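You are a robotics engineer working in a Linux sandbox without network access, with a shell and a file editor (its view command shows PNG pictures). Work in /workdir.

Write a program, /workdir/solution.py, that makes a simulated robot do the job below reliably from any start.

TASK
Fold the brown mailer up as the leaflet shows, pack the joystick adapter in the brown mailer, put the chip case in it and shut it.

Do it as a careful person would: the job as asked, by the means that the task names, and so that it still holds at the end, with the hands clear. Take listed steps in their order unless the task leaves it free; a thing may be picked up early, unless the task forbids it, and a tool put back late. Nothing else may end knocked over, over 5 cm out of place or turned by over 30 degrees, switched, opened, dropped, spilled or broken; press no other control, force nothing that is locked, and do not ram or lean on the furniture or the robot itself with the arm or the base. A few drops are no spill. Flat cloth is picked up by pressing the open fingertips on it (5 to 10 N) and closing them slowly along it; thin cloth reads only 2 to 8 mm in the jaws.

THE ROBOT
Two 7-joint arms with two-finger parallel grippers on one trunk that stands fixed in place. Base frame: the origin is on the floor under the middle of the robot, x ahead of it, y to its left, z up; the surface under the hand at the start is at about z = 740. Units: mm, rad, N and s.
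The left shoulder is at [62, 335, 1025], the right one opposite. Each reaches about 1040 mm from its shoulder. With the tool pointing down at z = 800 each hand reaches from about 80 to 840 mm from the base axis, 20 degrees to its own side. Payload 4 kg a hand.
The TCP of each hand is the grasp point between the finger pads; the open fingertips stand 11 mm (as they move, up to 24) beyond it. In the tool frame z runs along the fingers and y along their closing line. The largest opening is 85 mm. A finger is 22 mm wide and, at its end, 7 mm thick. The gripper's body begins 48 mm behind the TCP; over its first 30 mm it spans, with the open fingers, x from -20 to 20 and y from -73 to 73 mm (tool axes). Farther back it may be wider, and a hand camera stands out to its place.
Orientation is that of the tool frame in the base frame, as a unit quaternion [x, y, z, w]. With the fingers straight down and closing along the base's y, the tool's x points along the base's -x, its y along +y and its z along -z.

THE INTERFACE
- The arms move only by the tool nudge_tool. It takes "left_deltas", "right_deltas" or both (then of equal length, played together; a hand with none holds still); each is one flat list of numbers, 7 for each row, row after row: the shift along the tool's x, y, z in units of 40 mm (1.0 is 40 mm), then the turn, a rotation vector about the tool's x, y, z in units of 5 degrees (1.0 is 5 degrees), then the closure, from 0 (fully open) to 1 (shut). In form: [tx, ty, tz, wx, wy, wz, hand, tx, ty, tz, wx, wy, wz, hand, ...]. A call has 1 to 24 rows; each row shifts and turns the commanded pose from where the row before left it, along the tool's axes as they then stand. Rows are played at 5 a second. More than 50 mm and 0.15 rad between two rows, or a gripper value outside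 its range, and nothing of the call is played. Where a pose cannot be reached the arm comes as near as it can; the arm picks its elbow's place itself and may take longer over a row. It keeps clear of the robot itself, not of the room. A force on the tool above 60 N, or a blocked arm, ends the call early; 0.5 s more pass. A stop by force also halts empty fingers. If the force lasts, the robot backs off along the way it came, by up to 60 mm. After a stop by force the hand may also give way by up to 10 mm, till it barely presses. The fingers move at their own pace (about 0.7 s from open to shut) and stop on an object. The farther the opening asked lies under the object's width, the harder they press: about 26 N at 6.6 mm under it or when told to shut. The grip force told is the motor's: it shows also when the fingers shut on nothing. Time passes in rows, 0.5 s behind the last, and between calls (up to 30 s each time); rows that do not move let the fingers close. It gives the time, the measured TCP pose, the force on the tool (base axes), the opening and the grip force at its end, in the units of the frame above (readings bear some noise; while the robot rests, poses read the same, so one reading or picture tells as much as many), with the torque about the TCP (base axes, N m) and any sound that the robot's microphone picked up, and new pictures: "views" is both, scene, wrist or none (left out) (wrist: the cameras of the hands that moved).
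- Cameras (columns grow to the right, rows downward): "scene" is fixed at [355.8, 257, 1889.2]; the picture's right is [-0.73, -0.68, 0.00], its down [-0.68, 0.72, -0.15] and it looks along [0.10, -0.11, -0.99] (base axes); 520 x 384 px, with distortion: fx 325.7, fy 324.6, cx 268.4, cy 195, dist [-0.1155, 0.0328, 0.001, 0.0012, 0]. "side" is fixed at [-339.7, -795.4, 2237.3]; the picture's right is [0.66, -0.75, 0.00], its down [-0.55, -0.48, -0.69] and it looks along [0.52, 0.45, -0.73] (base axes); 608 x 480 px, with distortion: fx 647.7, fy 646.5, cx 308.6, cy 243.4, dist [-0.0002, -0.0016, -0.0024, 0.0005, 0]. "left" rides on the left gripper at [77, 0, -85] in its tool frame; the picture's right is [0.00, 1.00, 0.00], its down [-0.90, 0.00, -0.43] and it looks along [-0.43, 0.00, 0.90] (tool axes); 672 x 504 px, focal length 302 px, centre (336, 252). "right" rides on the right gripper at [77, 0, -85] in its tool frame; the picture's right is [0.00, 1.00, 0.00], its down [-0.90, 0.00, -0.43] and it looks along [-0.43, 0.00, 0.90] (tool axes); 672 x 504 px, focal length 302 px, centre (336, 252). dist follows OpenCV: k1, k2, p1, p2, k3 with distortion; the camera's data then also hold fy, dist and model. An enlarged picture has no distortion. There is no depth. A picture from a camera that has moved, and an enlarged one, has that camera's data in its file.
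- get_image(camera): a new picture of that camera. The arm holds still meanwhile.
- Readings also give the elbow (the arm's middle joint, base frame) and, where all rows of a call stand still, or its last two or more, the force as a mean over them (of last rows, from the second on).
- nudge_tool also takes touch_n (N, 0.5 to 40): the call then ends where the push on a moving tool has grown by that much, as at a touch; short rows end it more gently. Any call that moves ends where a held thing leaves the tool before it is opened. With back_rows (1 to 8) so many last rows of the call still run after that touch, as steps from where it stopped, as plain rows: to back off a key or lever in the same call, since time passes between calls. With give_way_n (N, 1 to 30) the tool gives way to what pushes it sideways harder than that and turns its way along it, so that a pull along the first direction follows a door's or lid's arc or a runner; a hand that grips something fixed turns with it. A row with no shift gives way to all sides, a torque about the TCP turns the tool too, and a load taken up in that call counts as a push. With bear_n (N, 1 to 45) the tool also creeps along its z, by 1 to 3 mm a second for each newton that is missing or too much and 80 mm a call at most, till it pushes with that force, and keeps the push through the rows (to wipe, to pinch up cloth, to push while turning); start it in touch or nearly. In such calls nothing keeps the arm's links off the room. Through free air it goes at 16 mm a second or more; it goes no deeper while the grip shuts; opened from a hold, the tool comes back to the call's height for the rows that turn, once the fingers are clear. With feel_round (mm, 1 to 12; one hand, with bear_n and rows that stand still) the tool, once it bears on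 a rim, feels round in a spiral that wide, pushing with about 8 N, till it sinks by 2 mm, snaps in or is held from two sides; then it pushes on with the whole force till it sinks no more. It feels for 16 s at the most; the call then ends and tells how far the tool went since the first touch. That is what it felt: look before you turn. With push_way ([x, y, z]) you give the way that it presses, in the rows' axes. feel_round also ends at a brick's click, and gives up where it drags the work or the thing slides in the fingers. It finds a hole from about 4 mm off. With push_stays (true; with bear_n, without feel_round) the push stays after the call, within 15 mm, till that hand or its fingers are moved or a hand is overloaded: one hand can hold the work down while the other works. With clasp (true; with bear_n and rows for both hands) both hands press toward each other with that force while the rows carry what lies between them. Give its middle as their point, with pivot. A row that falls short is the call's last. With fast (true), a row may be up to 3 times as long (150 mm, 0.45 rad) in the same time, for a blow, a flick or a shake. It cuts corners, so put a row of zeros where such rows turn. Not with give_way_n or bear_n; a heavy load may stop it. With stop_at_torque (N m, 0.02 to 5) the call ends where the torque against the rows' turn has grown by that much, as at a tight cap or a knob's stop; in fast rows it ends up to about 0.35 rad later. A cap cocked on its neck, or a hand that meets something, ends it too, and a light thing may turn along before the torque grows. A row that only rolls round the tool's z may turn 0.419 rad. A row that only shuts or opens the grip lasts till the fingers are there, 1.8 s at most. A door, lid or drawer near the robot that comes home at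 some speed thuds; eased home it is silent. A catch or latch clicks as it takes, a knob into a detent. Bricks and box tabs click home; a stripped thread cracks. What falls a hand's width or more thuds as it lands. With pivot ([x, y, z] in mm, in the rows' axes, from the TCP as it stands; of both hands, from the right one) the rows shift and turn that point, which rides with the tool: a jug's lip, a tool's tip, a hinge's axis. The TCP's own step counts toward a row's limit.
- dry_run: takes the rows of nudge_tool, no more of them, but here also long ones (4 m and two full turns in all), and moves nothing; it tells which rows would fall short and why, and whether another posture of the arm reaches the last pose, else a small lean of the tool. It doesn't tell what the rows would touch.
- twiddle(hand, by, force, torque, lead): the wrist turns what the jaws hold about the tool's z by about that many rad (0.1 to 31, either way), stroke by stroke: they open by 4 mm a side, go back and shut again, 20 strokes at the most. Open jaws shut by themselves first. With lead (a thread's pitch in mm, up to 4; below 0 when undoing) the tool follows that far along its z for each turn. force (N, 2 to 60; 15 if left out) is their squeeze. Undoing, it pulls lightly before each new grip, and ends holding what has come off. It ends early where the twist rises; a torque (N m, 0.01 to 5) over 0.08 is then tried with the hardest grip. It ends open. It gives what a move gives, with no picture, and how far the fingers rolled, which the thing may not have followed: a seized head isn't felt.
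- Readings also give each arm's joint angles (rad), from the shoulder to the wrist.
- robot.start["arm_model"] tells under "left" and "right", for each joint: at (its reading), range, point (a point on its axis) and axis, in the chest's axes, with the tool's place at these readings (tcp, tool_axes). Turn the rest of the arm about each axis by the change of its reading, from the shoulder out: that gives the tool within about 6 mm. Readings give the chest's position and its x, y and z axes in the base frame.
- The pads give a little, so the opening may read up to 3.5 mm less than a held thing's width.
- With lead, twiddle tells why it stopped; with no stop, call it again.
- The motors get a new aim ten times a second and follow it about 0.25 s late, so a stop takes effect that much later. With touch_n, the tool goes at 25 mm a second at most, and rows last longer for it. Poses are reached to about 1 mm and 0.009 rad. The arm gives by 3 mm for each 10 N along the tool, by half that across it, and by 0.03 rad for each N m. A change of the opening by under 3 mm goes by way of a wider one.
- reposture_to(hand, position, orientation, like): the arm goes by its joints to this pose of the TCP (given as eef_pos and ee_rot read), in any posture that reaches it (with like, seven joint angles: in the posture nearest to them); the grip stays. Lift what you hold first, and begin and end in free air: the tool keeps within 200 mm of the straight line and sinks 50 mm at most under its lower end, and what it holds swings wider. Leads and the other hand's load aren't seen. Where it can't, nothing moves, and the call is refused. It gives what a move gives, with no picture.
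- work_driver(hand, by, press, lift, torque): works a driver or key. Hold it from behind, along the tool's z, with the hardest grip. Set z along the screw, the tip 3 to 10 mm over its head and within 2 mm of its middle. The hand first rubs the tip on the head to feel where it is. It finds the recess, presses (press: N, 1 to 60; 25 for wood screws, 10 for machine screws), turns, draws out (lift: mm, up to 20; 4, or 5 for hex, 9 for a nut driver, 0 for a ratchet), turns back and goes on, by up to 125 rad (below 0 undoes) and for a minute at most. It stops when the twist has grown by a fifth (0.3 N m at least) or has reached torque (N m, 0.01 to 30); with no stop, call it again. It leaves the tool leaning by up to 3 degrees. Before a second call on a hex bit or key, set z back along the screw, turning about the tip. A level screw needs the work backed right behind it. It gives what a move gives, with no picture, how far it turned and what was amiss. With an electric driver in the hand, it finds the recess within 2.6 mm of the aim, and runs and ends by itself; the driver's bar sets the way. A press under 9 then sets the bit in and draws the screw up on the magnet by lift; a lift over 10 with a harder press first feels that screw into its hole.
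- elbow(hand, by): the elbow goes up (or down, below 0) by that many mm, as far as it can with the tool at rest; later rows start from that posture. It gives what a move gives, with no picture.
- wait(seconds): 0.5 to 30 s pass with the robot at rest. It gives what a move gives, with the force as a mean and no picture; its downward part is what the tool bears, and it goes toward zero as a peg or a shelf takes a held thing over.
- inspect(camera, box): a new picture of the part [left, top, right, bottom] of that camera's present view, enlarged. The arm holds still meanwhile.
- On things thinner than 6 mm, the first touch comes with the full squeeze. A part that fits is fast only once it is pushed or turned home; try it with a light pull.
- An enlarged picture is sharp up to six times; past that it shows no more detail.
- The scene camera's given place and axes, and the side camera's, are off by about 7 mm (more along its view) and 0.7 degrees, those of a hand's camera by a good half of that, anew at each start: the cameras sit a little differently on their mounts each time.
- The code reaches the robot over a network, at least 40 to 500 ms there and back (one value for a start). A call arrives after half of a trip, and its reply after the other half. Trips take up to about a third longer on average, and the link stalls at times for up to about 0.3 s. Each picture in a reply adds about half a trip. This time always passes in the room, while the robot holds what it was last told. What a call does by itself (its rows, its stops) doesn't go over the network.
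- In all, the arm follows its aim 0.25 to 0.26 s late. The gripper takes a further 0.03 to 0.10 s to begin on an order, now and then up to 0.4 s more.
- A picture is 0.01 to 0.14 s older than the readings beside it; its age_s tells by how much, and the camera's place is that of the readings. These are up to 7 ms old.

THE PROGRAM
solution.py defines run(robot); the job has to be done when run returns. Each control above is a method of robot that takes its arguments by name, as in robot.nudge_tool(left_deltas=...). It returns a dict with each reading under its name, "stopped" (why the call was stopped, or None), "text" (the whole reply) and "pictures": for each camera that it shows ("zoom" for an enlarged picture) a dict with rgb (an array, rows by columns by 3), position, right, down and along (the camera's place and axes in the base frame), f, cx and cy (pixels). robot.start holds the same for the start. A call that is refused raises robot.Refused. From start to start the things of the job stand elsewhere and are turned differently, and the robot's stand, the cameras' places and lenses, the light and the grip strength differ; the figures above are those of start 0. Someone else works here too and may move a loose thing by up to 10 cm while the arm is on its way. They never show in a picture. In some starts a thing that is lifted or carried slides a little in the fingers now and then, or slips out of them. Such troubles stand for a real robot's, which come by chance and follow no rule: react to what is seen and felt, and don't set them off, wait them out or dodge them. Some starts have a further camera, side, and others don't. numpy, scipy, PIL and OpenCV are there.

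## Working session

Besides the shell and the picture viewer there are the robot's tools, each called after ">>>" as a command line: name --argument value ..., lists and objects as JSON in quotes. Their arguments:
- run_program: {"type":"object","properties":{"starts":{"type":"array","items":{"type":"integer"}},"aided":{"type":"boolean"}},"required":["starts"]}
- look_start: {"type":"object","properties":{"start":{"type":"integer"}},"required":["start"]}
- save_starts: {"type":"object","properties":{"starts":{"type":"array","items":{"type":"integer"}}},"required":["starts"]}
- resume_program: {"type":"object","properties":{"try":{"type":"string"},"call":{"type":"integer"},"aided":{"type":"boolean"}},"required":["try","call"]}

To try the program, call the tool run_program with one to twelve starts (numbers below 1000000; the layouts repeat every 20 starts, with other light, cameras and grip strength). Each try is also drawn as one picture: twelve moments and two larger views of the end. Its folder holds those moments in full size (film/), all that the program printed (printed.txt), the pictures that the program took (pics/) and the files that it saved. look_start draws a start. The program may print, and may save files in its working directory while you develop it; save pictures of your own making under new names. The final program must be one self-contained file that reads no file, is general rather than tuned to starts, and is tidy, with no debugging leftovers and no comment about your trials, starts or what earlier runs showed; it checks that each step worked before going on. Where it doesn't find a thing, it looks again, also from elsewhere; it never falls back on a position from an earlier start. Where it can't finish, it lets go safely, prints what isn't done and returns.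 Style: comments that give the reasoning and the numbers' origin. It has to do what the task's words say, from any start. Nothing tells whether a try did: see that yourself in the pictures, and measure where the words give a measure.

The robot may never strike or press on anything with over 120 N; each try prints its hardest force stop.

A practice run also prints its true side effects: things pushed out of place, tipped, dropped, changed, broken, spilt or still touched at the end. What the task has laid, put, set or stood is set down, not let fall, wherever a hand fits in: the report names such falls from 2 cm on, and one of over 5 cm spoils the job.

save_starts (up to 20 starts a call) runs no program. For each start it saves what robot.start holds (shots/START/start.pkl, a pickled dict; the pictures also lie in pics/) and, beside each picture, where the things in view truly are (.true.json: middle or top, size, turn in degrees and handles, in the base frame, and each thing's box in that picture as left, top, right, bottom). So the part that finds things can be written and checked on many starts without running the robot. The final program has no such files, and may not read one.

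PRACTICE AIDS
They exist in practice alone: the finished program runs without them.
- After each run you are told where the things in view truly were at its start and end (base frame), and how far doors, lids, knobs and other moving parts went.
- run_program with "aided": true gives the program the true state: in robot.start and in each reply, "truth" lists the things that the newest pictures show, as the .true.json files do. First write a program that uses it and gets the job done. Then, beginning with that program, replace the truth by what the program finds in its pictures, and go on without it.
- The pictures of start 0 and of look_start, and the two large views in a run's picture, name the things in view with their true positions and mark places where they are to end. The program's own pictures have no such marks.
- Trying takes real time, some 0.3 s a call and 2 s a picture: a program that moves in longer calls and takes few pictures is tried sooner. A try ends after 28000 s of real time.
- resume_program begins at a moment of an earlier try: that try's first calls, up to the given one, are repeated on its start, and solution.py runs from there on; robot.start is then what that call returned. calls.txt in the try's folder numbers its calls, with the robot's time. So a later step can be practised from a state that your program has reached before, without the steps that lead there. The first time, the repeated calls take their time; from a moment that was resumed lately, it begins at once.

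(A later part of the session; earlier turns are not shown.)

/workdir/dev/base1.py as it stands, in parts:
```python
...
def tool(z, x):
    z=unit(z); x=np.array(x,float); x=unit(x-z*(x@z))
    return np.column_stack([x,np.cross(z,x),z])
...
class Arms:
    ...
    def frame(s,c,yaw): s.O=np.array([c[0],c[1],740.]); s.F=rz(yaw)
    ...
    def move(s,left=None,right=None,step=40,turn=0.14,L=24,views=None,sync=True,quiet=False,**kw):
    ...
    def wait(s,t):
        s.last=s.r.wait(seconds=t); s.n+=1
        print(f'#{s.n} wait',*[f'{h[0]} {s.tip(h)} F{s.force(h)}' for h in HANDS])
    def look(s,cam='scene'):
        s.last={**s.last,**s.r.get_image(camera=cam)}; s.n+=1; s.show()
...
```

View /workdir/runs/019_start16/pics/053_side.png

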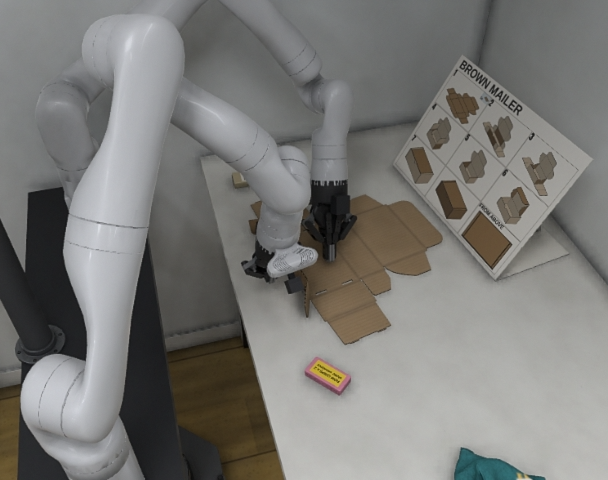

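View /workdir/runs/019_start16/film.png

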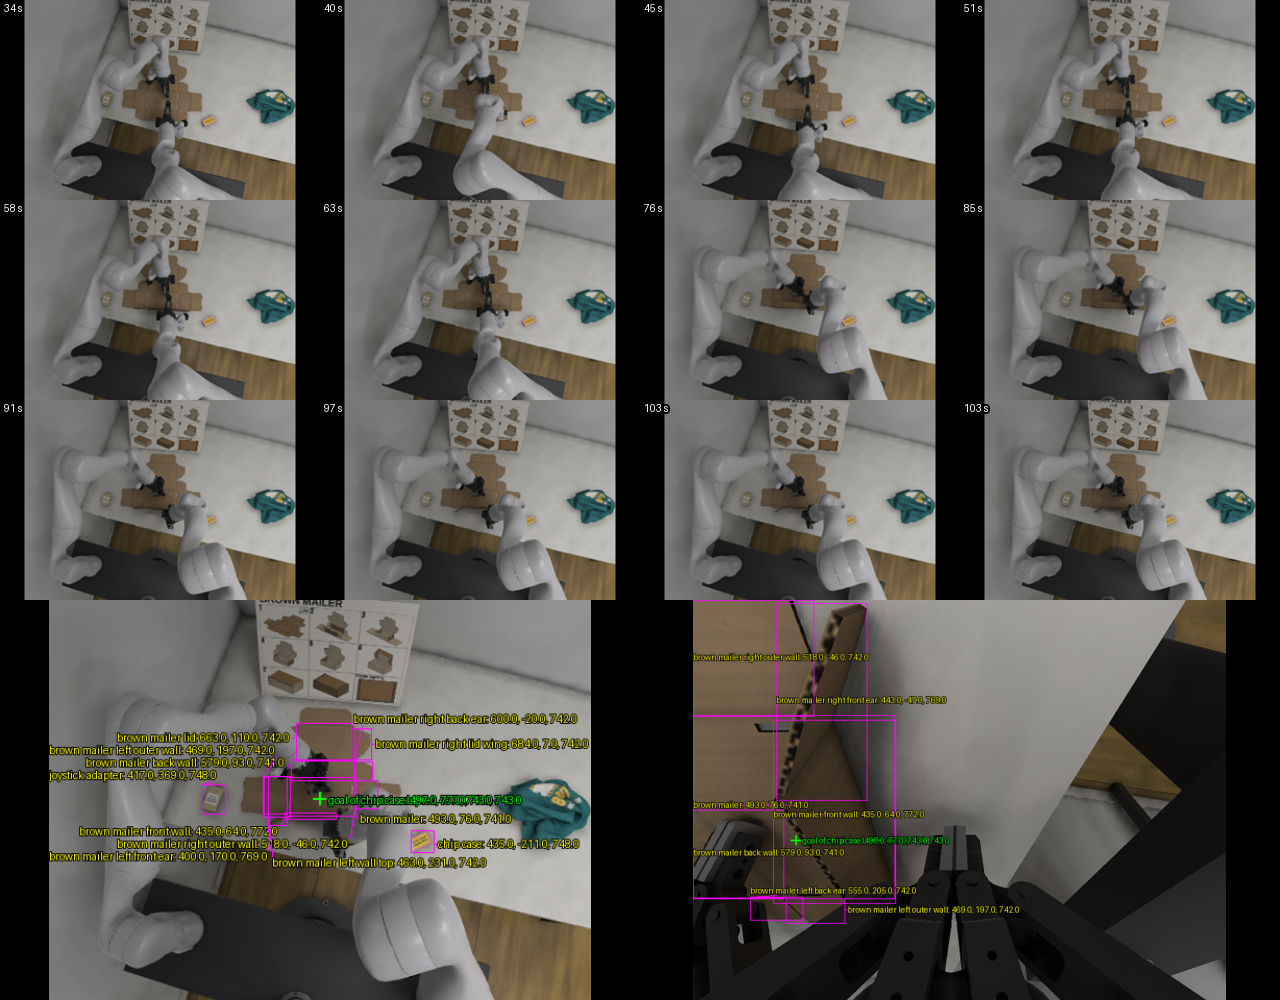

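```bash
cd /workdir; ls pics shots/16 shots/16/pics tmp; python3 -c "
import json
T=json.load(open('shots/16/pics/000_scene.true.json'))
print(json.dumps(T)[:5000])"
```

```text
pics:

shots/16:
pics
start.pkl

shots/16/pics:
000_left.json
000_left.png
000_left.true.json
000_right.json
000_right.png
000_right.true.json
000_scene.json
000_scene.png
000_scene.true.json
000_side.json
000_side.png
000_side.true.json

tmp:
geo.py
lay.py
m.png
m_scene0.png
m_scene1.png
rect.png
rect.py
{"time_s": 0.0, "things": [{"name": "brown mailer", "centre": [478.0, 65.0, 741.0], "size": [186.0, 113.0, 3.0], "yaw": -79.0, "tilt": 0, "foot_top_z": [740.0, 743.0], "box": [230, 175, 296, 217]}, {"name": "joystick adapter", "centre": [417.0, 369.0, 748.0], "size": [42.0, 77.0, 17.0], "yaw": 88.0, "tilt": 0, "foot_top_z": [740.0, 757.0], "box": [146, 177, 169, 205]}, {"name": "brown mailer inside", "top": [482.0, 66.0, 743.0], "size": [142.0, 86.0], "yaw": -79.0}, {"name": "chip case", "centre": [435.0, -211.0, 748.0], "size": [38.0, 76.0, 16.0], "yaw": 39.0, "tilt": 0, "foot_top_z": [740.0, 756.0], "box": [338, 221, 369, 244]}, {"name": "brown mailer right wall top", "centre": [508.0, -90.0, 741.0], "moves": "turns", "axis": [-0.98, -0.19, 0.0], "pivot": [507.0, -87.0, 741.0], "now": 0.0, "shut_open": [90.0, 0.0], "box": [316, 181, 320, 217]}, {"name": "brown mailer right inner wall", "centre": [514.0, -123.0, 741.0], "handles": [[518.0, -145.0, 741.0]], "moves": "turns", "axis": [-0.98, -0.19, 0.0], "pivot": [508.0, -93.0, 741.0], "now": 0.0, "shut_open": [90.0, 0.0], "box": [319, 181, 340, 218]}, {"name": "brown mailer right outer wall", "centre": [501.0, -57.0, 741.0], "moves": "turns", "axis": [-0.98, -0.19, 0.0], "pivot": [496.0, -27.0, 741.0], "now": -0.0, "shut_open": [90.0, 0.0], "box":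 [295, 179, 318, 219]}, {"name": "brown mailer right back ear", "centre": [584.0, -32.0, 741.0], "handles": [[584.0, -52.0, 741.0]], "moves": "turns", "axis": [-0.98, -0.19, 0.0], "pivot": [581.0, -7.0, 741.0], "now": 0.0, "shut_open": [90.0, 0.0], "box": [295, 160, 313, 180]}, {"name": "brown mailer left inner wall", "centre": [442.0, 253.0, 741.0], "handles": [[438.0, 274.0, 741.0]], "moves": "turns", "axis": [0.98, 0.19, 0.0], "pivot": [448.0, 223.0, 741.0], "now": 0.0, "shut_open": [90.0, 0.0], "box": [186, 175, 210, 210]}, {"name": "brown mailer right front ear", "centre": [415.0, -64.0, 741.0], "handles": [[423.0, -83.0, 741.0]], "moves": "turns", "axis": [-0.98, -0.19, 0.0], "pivot": [409.0, -40.0, 741.0], "now": -0.0, "shut_open": [90.0, 0.0], "box": [293, 218, 311, 237]}, {"name": "brown mailer left back ear", "centre": [540.0, 194.0, 741.0], "handles": [[533.0, 212.0, 741.0]], "moves": "turns", "axis": [0.98, 0.19, 0.0], "pivot": [547.0, 170.0, 741.0], "now": 0.0, "shut_open": [90.0, 0.0], "box": [216, 157, 236, 175]}, {"name": "brown mailer left wall top", "centre": [448.0, 220.0, 741.0], "moves": "turns", "axis": [0.98, 0.19, 0.0], "pivot": [449.0, 216.0, 741.0], "now": 0.0, "shut_open": [90.0, 0.0], "box": [206, 175, 212, 210]}, {"name": "brown mailer left lid wing", "centre": [628.0, 200.0, 741.0], "handles": [[635.0, 223.0, 741.0]], "moves": "turns", "axis": [0.98, 0.19, 0.0], "pivot": [630.0, 177.0, 741.0], "now": 0.0, "shut_open": [90.0, 0.0], "box": [223, 125, 241, 156]}, {"name": "brown mailer left outer wall", "centre": [455.0, 187.0, 741.0], "moves": "turns", "axis": [0.98, 0.19, 0.0], "pivot": [460.0, 156.0, 741.0], "now": -0.0, "shut_open": [90.0, 0.0], "box": [208, 174, 233, 213]}, {"name": "brown mailer right lid wing", "centre": [668.0, -5.0, 741.0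], "handles": [[683.0, -24.0, 741.0]], "moves": "turns", "axis": [-0.98, -0.19, 0.0], "pivot": [661.0, 16.0, 741.0], "now": 0.0, "shut_open": [90.0, 0.0], "box": [293, 129, 311, 159]}, {"name": "brown mailer back wall", "centre": [564.0, 81.0, 741.0], "moves": "turns", "axis": [0.19, -0.98, 0.0], "pivot": [533.0, 75.0, 741.0], "now": -0.0, "shut_open": [90.0, 0.0], "box": [234, 156, 296, 179]}]}
```

```bash
cd /workdir; cat runs/019_start16/printed.txt; cat runs/019_start16/calls.txt | head -8; for r in 016 017 018; do echo == $r; sed -n '/^def run/,$p' runs/${r}_start16/solution.py; cat runs/${r}_start16/printed.txt; done
```

```text
#1 l [10. 38.  0.] -> [12.1 29.   7.1] e1.0 F [ -6.2 -10.   49.7] w 0.2  
#1 r [  25. -125.   60.] -> [  25.7 -125.2   59.6] e0.3 F [-0.2 -0.   0.2] w 0.2  
#2 r [ 25.  -42.8  44.2] -> [ 24.9 -42.7  44. ] e0.2 F [-1.3 -1.9  2.2] w 0.2  
   T 71.8s M[-10.   6.   1.] y-79.0 t0 fw=113
#3 r [  25. -110.   40.] -> [  23.6 -110.4   39.9] e0.5 F [-0.  -0.5 -0.3] w 0.2  
   T 73.8s M[-10.   6.   1.] y-79.0 t0 fw=61
#4 r [ 25.  -42.8  44.2] -> [ 25.7 -42.4  44.7] e0.1 F [-0.6 -1.9  1.9] w 0.2  
#5 wait l [12.6 29.9  7.2] F[-6.  -9.8 49.8] r [ 25.8 -42.6  44.7] F[ 0.8 -1.6  1.8]
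#6 r [  25. -110.   40.] -> [  24.8 -109.    39.2] e0.5 F [-0.  -0.2 -0.4] w 0.2  
   T 86.4s M[-9.8  7.   1. ] y-79.0 t0 fw=66
#7 r [ 25.  -25.8  28.3] -> [ 24.8 -25.6  31.3] e0.1 F [ 0.7 -3.6  6.3] w 0.2  
   T 88.9s M[-9.8  7.   1. ] y-79.0 t0 fw=137 lfe=-4 rfe=-4
#8 r [  25. -110.   45.] -> [  26.3 -110.5   42.5] e0.5 F [ 0.  -0.5  0.1] w 0.2  
   T 91.3s M[-9.8  7.   1. ] y-79.0 t0 fw=73 lfe=-1 rfe=-1
#9 r [ 25.  -19.2   9.1] -> [ 23.8 -19.1  20.8] e0.2 F [  4.5 -11.8  27.8] w 0.2  
   T 94.4s M[-9.8  7.   1. ] y-79.0 t0 fw=154 lfe=-51 rfe=-51
#10 r [  25. -110.   45.] -> [  25.1 -109.4   32.6] e0.3 F [-0.1 -0.3 -0.2] w 0.2  
   T 97.2s M[-9.8  7.   1. ] y-79.0 t0 fw=84 lfe=-33 rfe=-33
#11 wait l [12.6 30.6  7.2] F[-5.2 -8.9 49.3] r [  25.2 -109.3   32.5] F[-0.1 -0.1  0.1]
   T 102.9s M[-9.8  7.   1. ] y-79.0 t0 fw=84 lfe=-33 rfe=-33
1 1.4 s nudge_tool
2 13.7 s reposture_to
3 17.3 s reposture_to
4 18.4 s nudge_tool
5 20.2 s nudge_tool
6 22.0 s nudge_tool
7 24.4 s nudge_tool
8 28.1 s nudge_tool
== 016
def run(robot):
    a=Arms(robot); a.frame((478,65),-79)
    RR=tool((0,0.06,-1),(1,0,0))
    def on(phi,r=60):
        return np.array((35,-55-r*np.cos(np.radians(phi))+42.5,3.0+r*np.sin(np.radians(phi))))
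    way=list(RR.T@(0,1,0))
    for N in (7,11,16):
        a.move(right=[((35,-78,10),RR),((35,-78,2.2),RR,0,2),((35,-78,2.2),RR,0,2)],L=11)
        a.move(right=[(a.tip('right',11),RR,0,9)],bear_n=N,push_way=way,L=11)
        p=a.tip('right',11)
        a.move(right=[(p+on(f)-on(0),RR,0,1) for f in (0,1,2,4,6,9,12,12,12)],bear_n=N,push_way=way,L=11,views='wrist')
        if a.force('right')[1]<-2: break
    else: return
    print(a.last['text'])
    a.move(right=[(on(f,58.5),RR) for f in (15,20,25,30,30,30)],step=8,views='wrist',L=11)
    a.move(right=[((35,-90,40),RR)],step=10,views='wrist',L=11)
    robot.inspect(camera='left',box=[236,200,436,350])
#1 r [ 35.  -78.    2.2] -> [ 35.2 -78.6   2.5] e0.1 F [-0.3  0.3  2.6] w 85.2  
#2 r [ 35.2 -78.6   2.5] -> [ 34.7 -74.5   2. ] e0.9 F [-0.8 -7.5  4.9] w 85.7  
#3 r [ 34.7 -73.2  14.5] -> [ 35.6 -72.7  11.9] e0.5 F [ 1.  -6.1 -1. ] w 85.2  
   T 27.0s M[1.2 0.8 1. ] y-79.0 t0 fw=8
time_s: 27.0
left_eef_pos: [515.8, 44.6, 764.9]
left_ee_rot: [0.594, 0.754, -0.258, -0.108]
left_ft_force: [-5.2, 5.4, 29.0]
left_mean force: [-4.72, 4.59, 28.61]
left_still pressing with: 30
left_moment: [0.27, 0.45, -0.02]
left_width: 0.1
left_grip_force: 36.0
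left_joint angles: [0.363, 1.121, 0.086, 1.07, -0.487, 1.395, -1.922]
left_elbow: [417.0, 201.1, 1209.6]
right_eef_pos: [412.7, 16.1, 762.9]
right_ee_rot: [0.771, -0.636, 0.023, -0.025]
right_ft_force: [-5.8, -2.1, -1.0]
right_mean force: [-6.19, -1.62, -1.47]
right_moment: [0.0, 0.04, 0.02]
right_width: 85.2
right_grip_force: 1.1
right_joint angles: [1.33, 0.937, 0.88, 1.766, -0.922, 0.834, -1.408]
right_elbow: [149.3, -2.4, 1272.0]
right joints allow a turn about the tool's z of: [1.745, -6.109]
chest position: [-0.7, 0.0, 1024.7]
chest axes: [[1.0, 0.0, 0.0007], [0.0, 1.0, 0.0], [-0.0007, 0.0, 1.0]]
#4 r [ 35.  -63.2  32.2] -> [ 34.5 -58.8  34.9] e0.6 F [ 1.4 -0.5  0.6] w 85.2  
   T 29.0s M[1.6 2.8 1. ] y-79.0 t0
#5 r [ 35. -90.  40.] -> [ 35.1 -89.5  40.2] e0.3 F [0.3 0.4 0.5] w 85.2  
   T 30.6s M[1.6 2.8 1. ] y-79.0 t0
== 017
def run(robot):
    a=Arms(robot); a.frame((478,65),-79)
    R0=tool((0,0.06,-1),(1,0,0)); L=(0,42.5,11)
    print((R0@L))
    def RR(t): return rax((1,0,0),t)@R0
    def on(phi,r=60):
        return np.array((35,-55-r*np.cos(np.radians(phi)),r*np.sin(np.radians(phi))))
    way=list(R0.T@(0,1,0))
    N=10
    a.move(right=[((35,-120,8),R0),((35,-120,0),R0,0,2),((35,-120,0),R0,0,2)],L=L)
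    a.move(right=[(a.tip('right',L),R0,0,9)],bear_n=N,push_way=way,L=L)
    p=a.tip('right',L)
    a.move(right=[(p+on(f)-on(0),RR(max(0,f-4)*1.5),0,1) for f in (0,1,2,4,6,8,10,12,14,16,18,20,22,22,22)],bear_n=N,push_way=way,L=L,views='wrist')
    if a.force('right')[1]>-1: return
    p=a.tip('right',L)
    a.move(right=[(p+(0,3,0),RR(45),0,4),(p+(0,3,0),RR(45),0,3)],L=L,views='wrist')
    def P(f): return on(f,45)+(0,-2*np.sin(np.radians(f)),0)
    a.move(right=[(P(45),RR(45),0,4),(P(45),RR(45),0,3)],L=L,views='wrist')
    a.move(right=[(P(60),RR(45),0,4),(P(60),RR(45),0,3)],L=L,views='wrist')
    a.move(right=[(P(40),RR(45),0,3),((35,-110,10),RR(45),0,3),((35,-110,10),RR(45),0,2)],L=L,views='wrist')
    a.move(right=[(P(60),RR(45),0,3),(P(75),RR(45),0,2),(P(90),RR(45),0,2),(P(90),RR(45),0,3)],L=L,views='wrist')
    a.move(right=[(P(60),RR(45),0,3),((35,-105,20),RR(45),0,3),((35,-105,20),RR(45),0,2)],L=L,views='wrist')
    a.move(right=[(P(90),RR(45),0,4),(P(105),RR(45),0,2),(P(120),RR(45),0,2),(P(120),RR(45),0,3)],L=L,views='wrist')
    a.move(right=[(P(90),RR(45),0,3),((35,-100,30),RR(45),0,3),((35,-100,30),RR(45),0,2)],L=L,views='wrist')
    a.wait(10); a.look('right')
[  0.  -41.8 -13.5]
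#1 r [  35. -120.    0.] -> [  35.  -121.1    0.1] e0.5 F [0.3 0.4 0.8] w 85.2  
#2 r [  35.  -121.1    0.1] -> [  35.3 -114.9    0.2] e1.0 F [ 1.5 -9.4  4.4] w 85.6  
#3 r [  35.3 -110.5   22.7] -> [  36.1 -108.3   19.9] e0.7 F [ 0.2 -9.7 -1.5] w 85.6  
   T 28.2s M[1.9 4.7 1. ] y-79.0 t0 fw=18 row=1
#4 r [  36.1 -105.3   19.9] -> [  36.2 -107.4   20.9] e0.6 F [  1.4 -12.2   0.5] w 85.6  
   T 30.4s M[1.9 4.7 1. ] y-79.0 t0 fw=18 row=1
#5 r [ 35.  -88.2  31.8] -> [ 33.9 -79.7  33.9] e1.6 F [0.3 0.  0.2] w 85.3  
   T 32.6s M[ 2.1 10.8  1. ] y-79.0 t0 fw=4 row=1
#6 r [ 35.  -79.2  39. ] -> [ 35.3 -78.8  38.7] e0.3 F [ 0.1  0.2 -0.2] w 85.3  
   T 34.7s M[ 2.1 10.8  1. ] y-79.0 t0 fw=4 row=1
#7 r [  35. -110.   10.] -> [  35.  -110.4   10.6] e0.3 F [-0.   0.1  0.1] w 85.3  
   T 37.0s M[1.9 9.8 1. ] y-79.0 t0 fw=4 row=1
#8 r [ 35. -57.  45.] -> [ 35.1 -57.   44.8] e0.5 F [0.4 0.1 0. ] w 85.3  
   T 39.8s M[1.9 9.8 1. ] y-79.0 t0 fw=4 row=1
#9 r [  35. -105.   20.] -> [  35.3 -105.1   20.1] e0.3 F [0.3 0.2 0. ] w 85.3  
   T 42.1s M[1.9 9.8 1. ] y-79.0 t0 fw=4 row=1
#10 r [ 35.  -34.2  39. ] -> [ 34.1 -34.7  38.6] e0.5 F [ 0.3 -3.2  2. ] w 86.1  
   T 45.1s M[1.9 9.8 1. ] y-79.0 t0 fw=4 row=1
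#11 r [  35. -100.   30.] -> [ 34.7 -99.7  29.2] e0.4 F [-0.1 -0.3  0.4] w 85.2  
   T 47.4s M[1.9 9.8 1. ] y-79.0 t0 fw=4 row=1
#12 wait l [32.4 26.7  4.7] F[-2.4  4.6 29.4] r [ 34.9 -61.6  52.3] F[-0.1  0.   0. ]
   T 58.1s M[1.9 9.8 1. ] y-79.0 t0 fw=4 row=1
== 018
def run(robot):
    a=Arms(robot); a.frame((488,65),-79)
    R0=tool((0,0.06,-1),(1,0,0)); L=(0,42.5,11)
    def RR(t): return rax((1,0,0),t)@R0
    def on(phi,r=60):
        return np.array((35,-56.5-r*np.cos(np.radians(phi)),r*np.sin(np.radians(phi))))
    way=list(R0.T@(0,1,0))
    N=7
    a.move(right=[((35,-121,12),R0),((35,-121,0),R0,0,2),((35,-121,0),R0,0,2)],L=L)
    a.move(right=[(a.tip('right',L),R0,0,7)],bear_n=N,push_way=way,L=L)
    p=a.tip('right',L)
    a.move(right=[(p+on(f)-on(0),RR(f*2.),0,1) for f in (0,2,4,6,8,10,12,14,16,18,20,22,22,22)],bear_n=N,push_way=way,L=L,views='wrist')
    if a.force('right')[1]>-0.5: return
    def P(f): return on(f,45)+(0,-2*np.sin(np.radians(f)),0)
    p=a.tip('right',L)
    a.move(right=[(p+(0,10,-10),RR(45),0,4),(P(30),RR(45),0,4),(P(30),RR(45),0,3)],L=L,views='wrist')
    a.move(right=[(P(45),RR(45),0,4),(P(45),RR(45),0,3)],L=L,views='wrist')
    a.move(right=[(P(60),RR(45),0,4),(P(60),RR(45),0,3)],L=L,views='wrist')
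    a.move(right=[(P(40),RR(45),0,3),((35,-110,10),RR(45),0,3),((35,-110,10),RR(45),0,2)],L=L,views='wrist')
    a.move(right=[(P(60),RR(45),0,3),(P(75),RR(45),0,2),(P(90),RR(45),0,2),(P(90),RR(45),0,3)],L=L,views='wrist')
    a.move(right=[(P(60),RR(45),0,3),((35,-105,20),RR(45),0,3),((35,-105,20),RR(45),0,2)],L=L,views='wrist')
    a.move(right=[(P(90),RR(45),0,4),(P(105),RR(45),0,2),(P(120),RR(45),0,2),(P(120),RR(45),0,3)],L=L,views='wrist')
    a.move(right=[(P(90),RR(45),0,3),((35,-100,30),RR(45),0,3),((35,-100,30),RR(45),0,2)],L=L,views='wrist')
    a.wait(10); a.look('right')
#1 r [  35. -121.    0.] -> [  33.9 -121.     0.2] e0.3 F [0.1 0.2 0.5] w 85.2  
#2 r [  33.9 -121.     0.2] -> [  34.3 -116.4    0.2] e0.8 F [-0.5 -6.5  3.2] w 85.6  
#3 r [  34.3 -112.1   22.7] -> [  34.5 -107.3   21.3] e0.3 F [ 0.3 -5.4 -1.9] w 85.6  
   T 45.5s M[0. 0. 1.] y-79.0 t0 fw=24 rbe=1 row=1
#4 r [ 35.  -96.5  22.5] -> [ 34.6 -93.6  23.8] e0.8 F [ 0.5 -0.9 -3.8] w 85.4  
   T 48.6s M[0. 0. 1.] y-79.0 t0 fw=35 rbe=1 row=1
#5 r [ 35.  -89.7  31.8] -> [ 34.8 -89.3  31.6] e0.3 F [-1.3 -1.3 -5.1] w 85.4  
   T 50.7s M[0. 0. 1.] y-79.0 t0 fw=44 row=1
#6 r [ 35.  -80.7  39. ] -> [ 35.  -81.4  38.7] e0.5 F [-0.5 -2.9 -3.5] w 85.4  
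   T 52.8s M[0. 0. 1.] y-79.0 t0 fw=57 row=1
#7 r [  35. -110.   10.] -> [  35.3 -109.7   11.9] e0.2 F [ 0.5  0.1 -0.2] w 85.4  
   T 55.2s M[0. 0. 1.] y-79.0 t0 fw=27 row=1
#8 r [ 35.  -58.5  45. ] -> [ 34.8 -60.5  45.1] e0.3 F [-0.5 -4.2  0. ] w 85.4  
   T 57.9s M[0. 0. 1.] y-79.0 t0 fw=85 row=1
#9 r [  35. -105.   20.] -> [  35.5 -102.2   19.5] e0.7 F [ 0.2 -0.  -0.2] w 85.4  
   T 60.3s M[0. 0. 1.] y-79.0 t0 fw=42 row=1
#10 r [ 35.  -35.7  39. ] -> [ 33.8 -40.3  44.3] e0.9 F [  3.  -14.3  10.6] w 86.3  
   T 63.2s M[0. 0. 1.] y-79.0 t0 fw=112 row=1
#11 r [  35. -100.   30.] -> [ 35.5 -96.3  25.4] e1.0 F [-0.  -0.3  0.4] w 85.4  
   T 65.6s M[0. 0. 1.] y-79.0 t0 fw=58 row=1
#12 wait l [30.8 17.   4.6] F[-2.8  4.2 31.6] r [ 35.1 -58.   48.2] F[-0.  0. -0.]
   T 76.3s M[0. 0. 1.] y-79.0 t0 fw=58 row=1
```

```bash
cd /workdir; cat dev/base1.py > solution.py; cat >> solution.py <<'EOF'
def run(robot):
    a=Arms(robot); a.frame((488,65),-79)
    RR=tool((-0.3,0,-1),(1,0,0))
    def P(f,r=45):
        f=np.radians(f); return np.array((25,-56.5-r*np.cos(f)-1.5*np.sin(f)-7.5,1.5+r*np.sin(f)-1.5*np.cos(f)+3))
    def push(): a.move(right=[(P(90),RR,1,2)]+[(P(f),RR,1,1) for f in (105,120,135,145,145,145,145)],views='wrist')
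    def rel(): a.move(right=[(P(120),RR,1,1),(P(90),RR,1,2),((25,-100,50),RR,1,2),((25,-100,50),RR,1,2)],views='wrist')
    push(); rel()
    push()
    for t in (3,5,10,12): a.wait(t)
    a.look('right'); rel()
    push(); a.wait(30); a.wait(30); a.look('right'); rel()
    a.wait(30); a.look('right')
    for i in range(3):
        push(); rel()
EOF
```

```text
(no output)
```

>>> resume_program --try "019_start16" --call 29 --aided true

```text
start 16: the program ran to its end; ended at 240 s after 22 calls; force stops 0; side effects: mailer is still touched; picture: runs/020_start16/film.png
truly, at the start (base frame, mm): brown mailer middle [478.0, 65.0, 741.0], turned -79.0 degrees; joystick adapter middle [417.0, 369.0, 748.0], turned 88.0 degrees; brown mailer inside top [482.0, 66.0, 743.0], turned -79.0 degrees; chip case middle [435.0, -211.0, 748.0], turned 39.0 degrees; brown mailer right wall top middle [508.0, -90.0, 741.0], turned to 0.0 degrees (shut 90.0, open 0.0); brown mailer right inner wall middle [514.0, -123.0, 741.0], turned to 0.0 degrees (shut 90.0, open 0.0); brown mailer right outer wall middle [501.0, -57.0, 741.0], turned to -0.0 degrees (shut 90.0, open 0.0); brown mailer right back ear middle [584.0, -32.0, 741.0], turned to 0.0 degrees (shut 90.0, open 0.0); brown mailer left inner wall middle [442.0, 253.0, 741.0], turned to 0.0 degrees (shut 90.0, open 0.0); brown mailer right front ear middle [415.0, -64.0, 741.0], turned to -0.0 degrees (shut 90.0, open 0.0); brown mailer left back ear middle [540.0, 194.0, 741.0], turned to 0.0 degrees (shut 90.0, open 0.0); brown mailer left wall top middle [448.0, 220.0, 741.0], turned to 0.0 degrees (shut 90.0, open 0.0); brown mailer left lid wing middle [628.0, 200.0, 741.0], turned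 to 0.0 degrees (shut 90.0, open 0.0); brown mailer left outer wall middle [455.0, 187.0, 741.0], turned to -0.0 degrees (shut 90.0, open 0.0); brown mailer right lid wing middle [668.0, -5.0, 741.0], turned to 0.0 degrees (shut 90.0, open 0.0); brown mailer back wall middle [564.0, 81.0, 741.0], turned to -0.0 degrees (shut 90.0, open 0.0)
truly, at the end (base frame, mm): brown mailer middle [496.0, 75.0, 741.0], turned -79.0 degrees; joystick adapter middle [417.0, 369.0, 748.0], turned 88.0 degrees; brown mailer inside top [500.0, 76.0, 743.0], turned -79.0 degrees; chip case middle [435.0, -211.0, 748.0], turned 39.0 degrees; brown mailer back wall middle [582.0, 92.0, 741.0], turned to 0.0 degrees (shut 90.0, open 0.0); brown mailer front wall middle [436.0, 63.0, 771.0], turned to 79.8 degrees (shut 90.0, open 0.0); brown mailer right front ear middle [458.0, -50.0, 770.0], turned to -0.3 degrees (shut 90.0, open 0.0); brown mailer right outer wall middle [521.0, -46.0, 742.0], turned to 0.1 degrees (shut 90.0, open 0.0); brown mailer right back ear middle [603.0, -21.0, 742.0], turned to 0.5 degrees (shut 90.0, open 0.0); brown mailer left outer wall middle [472.0, 197.0, 742.0], turned to 0.1 degrees (shut 90.0, open 0.0); brown mailer left back ear middle [557.0, 205.0, 742.0], turned to 0.2 degrees (shut 90.0, open 0.0); brown mailer lid middle [665.0, 109.0, 742.0], turned to -0.0 degrees (shut 90.0, open 0.0); brown mailer right wall top middle [528.0, -80.0, 742.0], turned to -0.1 degrees (shut 90.0, open 0.0); brown mailer left front ear middle [413.0, 175.0, 770.0], turned to -0.3 degrees (shut 90.0, open 0.0); brown mailer left wall top middle [465.0, 230.0, 742.0], turned to -0.0 degrees (shut 90.0, open 0.0); brown mailer right lid wing middle [687.0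, 7.0, 742.0], turned to 0.0 degrees (shut 90.0, open 0.0)
truly, parts that move: brown mailer right wall top turns from 90 (shut) to 0 (open) degrees: 0 at the start, -0.1 to 0 on the way, -0.1 at the end; brown mailer right inner wall turns from 90 (shut) to 0 (open) degrees: 0 at the start, 0 to 0 on the way, -0 at the end; brown mailer right outer wall turns from 90 (shut) to 0 (open) degrees: -0 at the start, -0 to 0.7 on the way, 0.1 at the end; brown mailer right back ear turns from 90 (shut) to 0 (open) degrees: 0 at the start, 0 to 0.5 on the way, 0.5 at the end; brown mailer left inner wall turns from 90 (shut) to 0 (open) degrees: 0 at the start, 0 to 0 on the way, 0 at the end; brown mailer right front ear turns from 90 (shut) to 0 (open) degrees: -0 at the start, -0.4 to -0 on the way, -0.3 at the end; brown mailer left back ear turns from 90 (shut) to 0 (open) degrees: 0 at the start, 0 to 0.2 on the way, 0.2 at the end; brown mailer left wall top turns from 90 (shut) to 0 (open) degrees: 0 at the start, 0 to 0 on the way, -0 at the end
#1 r [ 25.  -28.   31.5] -> [ 25.1 -27.4  33.4] e0.2 F [-0.1 -1.6  3.5] w 0.0  
   T 88.7s M[-9.8  7.   1. ] y-79.0 t0 fw=134
#2 r [  25. -100.   50.] -> [  26.  -100.7   48.7] e0.3 F [-0.3 -0.6  0.1] w 0.0  
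   T 90.8s M[-9.8  7.   1. ] y-79.0 t0 fw=72
#3 r [ 25.  -28.   31.5] -> [ 23.7 -27.8  32.5] e0.4 F [ 0.4 -2.3  3.8] w 0.0  
   T 93.3s M[-9.8  7.   1. ] y-79.0 t0 fw=134
#4 wait l [12.6 30.6  7.3] F[-5.3 -9.2 49.2] r [ 23.7 -27.7  32.5] F[ 0.5 -2.1  3.6]
#5 wait l [12.9 30.6  7.2] F[-5.2 -8.8 49.2] r [ 23.8 -27.5  32.5] F[ 0.5 -1.6  3.4]
#6 wait l [13.1 30.8  7.2] F[-5.  -8.6 49.1] r [ 23.9 -27.5  32.4] F[ 0.4 -0.9  3.3]
#7 wait l [13.2 31.4  7.1] F[-4.6 -8.1 48.9] r [ 24.  -27.3  32.4] F[ 0.3 -0.9  3.1]
   T 126.0s M[-9.7  8.   1. ] y-79.0 t0 fw=134
#9 r [  25. -100.   50.] -> [  25.2 -101.    48.3] e0.5 F [ 0.1 -0.7  0.1] w 0.0  
   T 128.4s M[-9.7  8.   1. ] y-79.0 t0 fw=80
#10 r [ 25.  -28.   31.5] -> [ 25.4 -27.5  32.8] e0.5 F [ 0.2 -1.6  2.6] w 0.0  
   T 130.9s M[-9.7  8.   1. ] y-79.0 t0 fw=133
#11 wait l [13.5 32.3  7.5] F[-3.8 -7.2 48.5] r [ 25.6 -27.2  32.9] F[ 0.2 -1.1  2.5]
#12 wait l [13.7 32.9  7.3] F[-3.2 -6.4 48.1] r [ 25.7 -27.   32.9] F[ 0.4 -0.9  2.7]
   T 192.3s M[-8.3  9.8  1. ] y-79.0 t0 fw=132
#14 r [  25. -100.   50.] -> [  23.6 -100.8   49. ] e0.1 F [ 0.2 -0.3 -0.1] w 0.0  
   T 194.6s M[-8.3  9.8  1. ] y-79.0 t0 fw=80
#15 wait l [14.  33.4  7.3] F[-2.7 -5.7 47.9] r [  23.6 -100.7   48.9] F[-0.   0.1 -0. ]
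   T 225.4s M[-8.3  9.8  1. ] y-79.0 t0 fw=80
#17 r [ 25.  -28.   31.5] -> [ 26.2 -28.1  31.8] e0.1 F [-0.7 -1.1  2.9] w 0.0  
   T 228.1s M[-8.3  9.8  1. ] y-79.0 t0 fw=132
#18 r [  25. -100.   50.] -> [  24.5 -100.4   49.1] e0.1 F [-0.2 -0.5  0. ] w 0.0  
   T 230.3s M[-8.3  9.8  1. ] y-79.0 t0 fw=80
#19 r [ 25.  -28.   31.5] -> [ 24.6 -27.   33. ] e0.1 F [-0.  -1.3  2.8] w 0.0  
   T 232.8s M[-8.3  9.8  1. ] y-79.0 t0 fw=132
#20 r [  25. -100.   50.] -> [  24.9 -100.9   48.3] e0.5 F [ 0.  -0.  -0.2] w 0.0  
   T 235.1s M[-8.3  9.8  1. ] y-79.0 t0 fw=80
#21 r [ 25.  -28.   31.5] -> [ 25.  -27.7  33. ] e0.4 F [-0.8 -1.2  3. ] w 0.0  
   T 237.6s M[-8.3  9.8  1. ] y-79.0 t0 fw=132
#22 r [  25. -100.   50.] -> [  25.1 -100.4   48.7] e0.3 F [-0.1 -0.3 -0.1] w 0.0  
   T 239.8s M[-8.3  9.8  1. ] y-79.0 t0 fw=80
```

```bash
cd /workdir; cat dev/last.sh; sh dev/last.sh
```

```text
d=$(ls -d /workdir/runs/* | tail -1); echo $d; cat $d/printed.txt
/workdir/runs/020_start16
#1 r [ 25.  -28.   31.5] -> [ 25.1 -27.4  33.4] e0.2 F [-0.1 -1.6  3.5] w 0.0  
   T 88.7s M[-9.8  7.   1. ] y-79.0 t0 fw=134
#2 r [  25. -100.   50.] -> [  26.  -100.7   48.7] e0.3 F [-0.3 -0.6  0.1] w 0.0  
   T 90.8s M[-9.8  7.   1. ] y-79.0 t0 fw=72
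#3 r [ 25.  -28.   31.5] -> [ 23.7 -27.8  32.5] e0.4 F [ 0.4 -2.3  3.8] w 0.0  
   T 93.3s M[-9.8  7.   1. ] y-79.0 t0 fw=134
#4 wait l [12.6 30.6  7.3] F[-5.3 -9.2 49.2] r [ 23.7 -27.7  32.5] F[ 0.5 -2.1  3.6]
#5 wait l [12.9 30.6  7.2] F[-5.2 -8.8 49.2] r [ 23.8 -27.5  32.5] F[ 0.5 -1.6  3.4]
#6 wait l [13.1 30.8  7.2] F[-5.  -8.6 49.1] r [ 23.9 -27.5  32.4] F[ 0.4 -0.9  3.3]
#7 wait l [13.2 31.4  7.1] F[-4.6 -8.1 48.9] r [ 24.  -27.3  32.4] F[ 0.3 -0.9  3.1]
   T 126.0s M[-9.7  8.   1. ] y-79.0 t0 fw=134
#9 r [  25. -100.   50.] -> [  25.2 -101.    48.3] e0.5 F [ 0.1 -0.7  0.1] w 0.0  
   T 128.4s M[-9.7  8.   1. ] y-79.0 t0 fw=80
#10 r [ 25.  -28.   31.5] -> [ 25.4 -27.5  32.8] e0.5 F [ 0.2 -1.6  2.6] w 0.0  
   T 130.9s M[-9.7  8.   1. ] y-79.0 t0 fw=133
#11 wait l [13.5 32.3  7.5] F[-3.8 -7.2 48.5] r [ 25.6 -27.2  32.9] F[ 0.2 -1.1  2.5]
#12 wait l [13.7 32.9  7.3] F[-3.2 -6.4 48.1] r [ 25.7 -27.   32.9] F[ 0.4 -0.9  2.7]
   T 192.3s M[-8.3  9.8  1. ] y-79.0 t0 fw=132
#14 r [  25. -100.   50.] -> [  23.6 -100.8   49. ] e0.1 F [ 0.2 -0.3 -0.1] w 0.0  
   T 194.6s M[-8.3  9.8  1. ] y-79.0 t0 fw=80
#15 wait l [14.  33.4  7.3] F[-2.7 -5.7 47.9] r [  23.6 -100.7   48.9] F[-0.   0.1 -0. ]
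   T 225.4s M[-8.3  9.8  1. ] y-79.0 t0 fw=80
#17 r [ 25.  -28.   31.5] -> [ 26.2 -28.1  31.8] e0.1 F [-0.7 -1.1  2.9] w 0.0  
   T 228.1s M[-8.3  9.8  1. ] y-79.0 t0 fw=132
#18 r [  25. -100.   50.] -> [  24.5 -100.4   49.1] e0.1 F [-0.2 -0.5  0. ] w 0.0  
   T 230.3s M[-8.3  9.8  1. ] y-79.0 t0 fw=80
#19 r [ 25.  -28.   31.5] -> [ 24.6 -27.   33. ] e0.1 F [-0.  -1.3  2.8] w 0.0  
   T 232.8s M[-8.3  9.8  1. ] y-79.0 t0 fw=132
#20 r [  25. -100.   50.] -> [  24.9 -100.9   48.3] e0.5 F [ 0.  -0.  -0.2] w 0.0  
   T 235.1s M[-8.3  9.8  1. ] y-79.0 t0 fw=80
#21 r [ 25.  -28.   31.5] -> [ 25.  -27.7  33. ] e0.4 F [-0.8 -1.2  3. ] w 0.0  
   T 237.6s M[-8.3  9.8  1. ] y-79.0 t0 fw=132
#22 r [  25. -100.   50.] -> [  25.1 -100.4   48.7] e0.3 F [-0.1 -0.3 -0.1] w 0.0  
   T 239.8s M[-8.3  9.8  1. ] y-79.0 t0 fw=80
```

```bash
cd /workdir
cat tmp/lay.py; cat dev/mont.py; python3 - <<'EOF'
import pickle,numpy as np
np.set_printoptions(precision=3,suppress=True,linewidth=200)
for n in range(20):
    s=pickle.load(open(f'/workdir/shots/{n}/start.pkl','rb'))
    print(n,s['left_eef_pos'],s['right_eef_pos'],s['chest position'])
s=pickle.load(open(f'/workdir/shots/16/start.pkl','rb'))
print(s['arm_model'])
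EOF
```

```text
import pickle,cv2,numpy as np
def proj(cam,P):
    P=P-cam['position']; d=P@cam['along']; x=(P@cam['right'])/d; y=(P@cam['down'])/d
    if 'dist' in cam:
        k1,k2,p1,p2,k3=cam['dist']; r2=np.minimum(x*x+y*y,2.5); f=1+k1*r2+k2*r2**2+k3*r2**3
        x,y=x*f+2*p1*x*y+p2*(r2+2*x*x), y*f+p1*(r2+2*y*y)+2*p2*x*y
    return cam['cx']+cam['f']*x,cam['cy']+cam.get('fy',cam['f'])*y
ims=[]
for i in range(20):
    s=pickle.load(open(f'shots/{i}/start.pkl','rb')); cam=s['pictures']['scene']
    y,x=np.meshgrid(np.arange(700,-500,-3.5),np.arange(1150,100,-3.5))
    u,v=proj(cam,np.stack([x,y,x*0+740],-1))
    im=cv2.remap(cam['rgb'][:,:,::-1].copy(),u.astype('f4'),v.astype('f4'),cv2.INTER_LINEAR)
    im=np.clip(im*(190/np.percentile(im,85)),0,255).astype('u1')
    for X in range(200,1001,200): cv2.line(im,(0,int((1150-X)/3.5)),(400,int((1150-X)/3.5)),(255,0,0),1); cv2.putText(im,str(X),(0,int((1150-X)/3.5)-2),0,.35,(255,0,0))
    for Y in (-300,0,300): cv2.line(im,(int((700-Y)/3.5),0),(int((700-Y)/3.5),400),(255,0,0) if Y else (0,0,255),1)
    cv2.putText(im,str(i),(5,20),0,.7,(0,0,255),2); ims.append(im)
cv2.imwrite('tmp/m.png',np.vstack([np.hstack(ims[r*5:r*5+5]) for r in range(4)]))
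import sys,cv2,numpy as np,os
def mont(files,out,cols=3,w=520,rot=False,gain=1.0):
    ims=[]
    for f in files:
        im=cv2.imread(f)
        if rot: im=im[::-1,::-1]
        im=cv2.resize(im,(w,int(w*0.75)),interpolation=cv2.INTER_AREA)
        im=np.clip(im*gain,0,255).astype(np.uint8)
        cv2.putText(im,os.path.basename(f)[:-4],(3,14),0,0.45,(0,0,255),1)
        ims.append(im)
    while len(ims)%cols: ims.append(ims[0]*0)
    cv2.imwrite(out,np.vstack([np.hstack(ims[r:r+cols]) for r in range(0,len(ims),cols)]))
if __name__=='__main__':
    import argparse
    p=argparse.ArgumentParser(); p.add_argument('files',nargs='+'); p.add_argument('-o',default='/workdir/tmp/m.png'); p.add_argument('-c',type=int,default=3); p.add_argument('-w',type=int,default=520); p.add_argument('-r',action='store_true'); p.add_argument('-g',type=float,default=1.0)
    a=p.parse_args(); mont(a.files,a.o,a.c,a.w,a.r,a.g)
0 [453.5, 459.9, 1044.0] [499.6, -509.5, 1035.6] [-0.1, -0.1, 1024.7]
1 [487.3, 394.5, 982.9] [374.0, -39.9, 1072.7] [-0.1, -0.1, 1024.8]
2 [493.1, 387.6, 986.6] [453.5, -75.1, 1044.2] [0.1, 0.1, 1024.7]
3 [424.2, 465.6, 1081.6] [458.8, -29.4, 989.4] [-0.0, 0.1, 1025.0]
4 [294.4, 353.1, 994.8] [504.3, -499.8, 1075.5] [-0.0, -0.0, 1024.8]
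5 [477.1, 260.0, 1022.2] [514.8, -173.5, 1002.5] [0.1, -0.1, 1024.9]
6 [414.8, 198.7, 1082.2] [510.0, -187.8, 994.7] [-0.1, 0.0, 1024.8]
7 [435.4, 451.4, 1082.5] [500.8, -507.5, 1046.5] [0.1, 0.2, 1024.8]
8 [487.7, 502.0, 1081.7] [500.5, -509.0, 1011.3] [-0.1, -0.2, 1024.8]
9 [346.1, 419.0, 987.9] [374.5, 38.7, 1057.9] [0.1, -0.0, 1024.9]
10 [419.3, 521.8, 1081.5] [376.1, -9.6, 1014.8] [-0.1, 0.2, 1024.8]
11 [480.5, 401.3, 1081.6] [476.1, -559.5, 1048.5] [0.0, -0.1, 1024.9]
12 [423.0, 462.8, 1081.7] [502.5, -503.6, 1014.3] [0.0, -0.0, 1024.6]
13 [495.3, 302.2, 1022.9] [521.1, -153.9, 1000.7] [0.3, 0.1, 1024.8]
14 [424.8, 461.2, 1081.7] [376.0, -12.1, 1062.9] [0.1, 0.0, 1025.0]
15 [502.3, 375.5, 998.6] [459.3, -21.8, 971.8] [-0.1, -0.2, 1024.8]
16 [536.5, 332.2, 1013.4] [534.4, -98.8, 1017.9] [-0.1, 0.0, 1024.8]
17 [521.6, 314.5, 979.8] [436.3, -145.3, 1062.1] [0.0, 0.1, 1025.0]
18 [496.9, 302.9, 1041.0] [530.6, -117.5, 981.5] [0.1, 0.1, 1024.6]
19 [458.0, 424.7, 1019.6] [454.5, -70.2, 1049.4] [-0.0, -0.2, 1024.9]
{'left': {'at': [0.59481, 0.55536, 1.00932, 1.44374, -0.47037, 1.39871, -2.71626], 'range': [[-3.05433, 3.05433], [-2.19911, 2.19911], [-3.05433, 3.05433], [0.03491, 2.53073], [-3.05433, 3.05433], [-2.04204, 2.04204], [-3.05433, 3.05433]], 'point': [[60.0, 330.0, -128.4], [63.0, 334.5, 0.0], [158.5, 277.6, 178.8], [252.2, 210.0, 354.7], [441.2, 289.4, 316.3], [536.3, 332.3, 298.2], [536.5, 332.1, 130.7]], 'axis': [[0.0, 0.0, -1.0], [0.5603, 0.8283, 0.0], [0.4367, -0.2954, 0.8497], [-0.2974, 0.844, 0.4463], [0.8975, 0.4065, -0.1707], [-0.4126, 0.9109, -0.0002], [0.0006, 0.0, -1.0]], 'slides': [False, False, False, False, False, False, False], 'tcp': [536.6, 332.1, -11.3], 'tool_axes': [[-1.0, 0.0, -0.0006], [0.0, 1.0, 0.0], [0.0006, 0.0, -1.0]]}, 'right': {'at':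 [0.19321, 0.59498, -0.48398, 1.19398, 0.26721, 1.41354, 2.49512], 'range': [[-3.05433, 3.05433], [-2.19911, 2.19911], [-3.05433, 3.05433], [0.03491, 2.53073], [-3.05433, 3.05433], [-2.04204, 2.04204], [-3.05433, 3.05433]], 'point': [[60.0, -330.0, -128.4], [61.0, -335.3, 0.0], [178.0, -318.9, 174.2], [290.2, -291.2, 350.1], [451.0, -162.1, 319.1], [534.4, -98.9, 302.5], [534.4, -98.8, 135.1]], 'axis': [[0.0, 0.0, 1.0], [-0.192, 0.9814, 0.0], [-0.5501, -0.1076, -0.8281], [-0.548, 0.7948, 0.2608], [-0.7883, -0.595, 0.1566], [-0.6024, 0.7982, -0.0001], [-0.0001, 0.0, 1.0]], 'slides': [False, False, False, False, False, False, False], 'tcp': [534.4, -98.8, -7.0], 'tool_axes': [[-1.0, 0.0, -0.0001], [0.0, 1.0, 0.0], [0.0001, 0.0, -1.0]]}}
```

```bash
cd /workdir; python3 dev/mont.py shots/{0,1,2,3,4,5,6,7,8,9,10,11}/pics/000_side.png -c 4 -w 450
```

```text
(no output)
```

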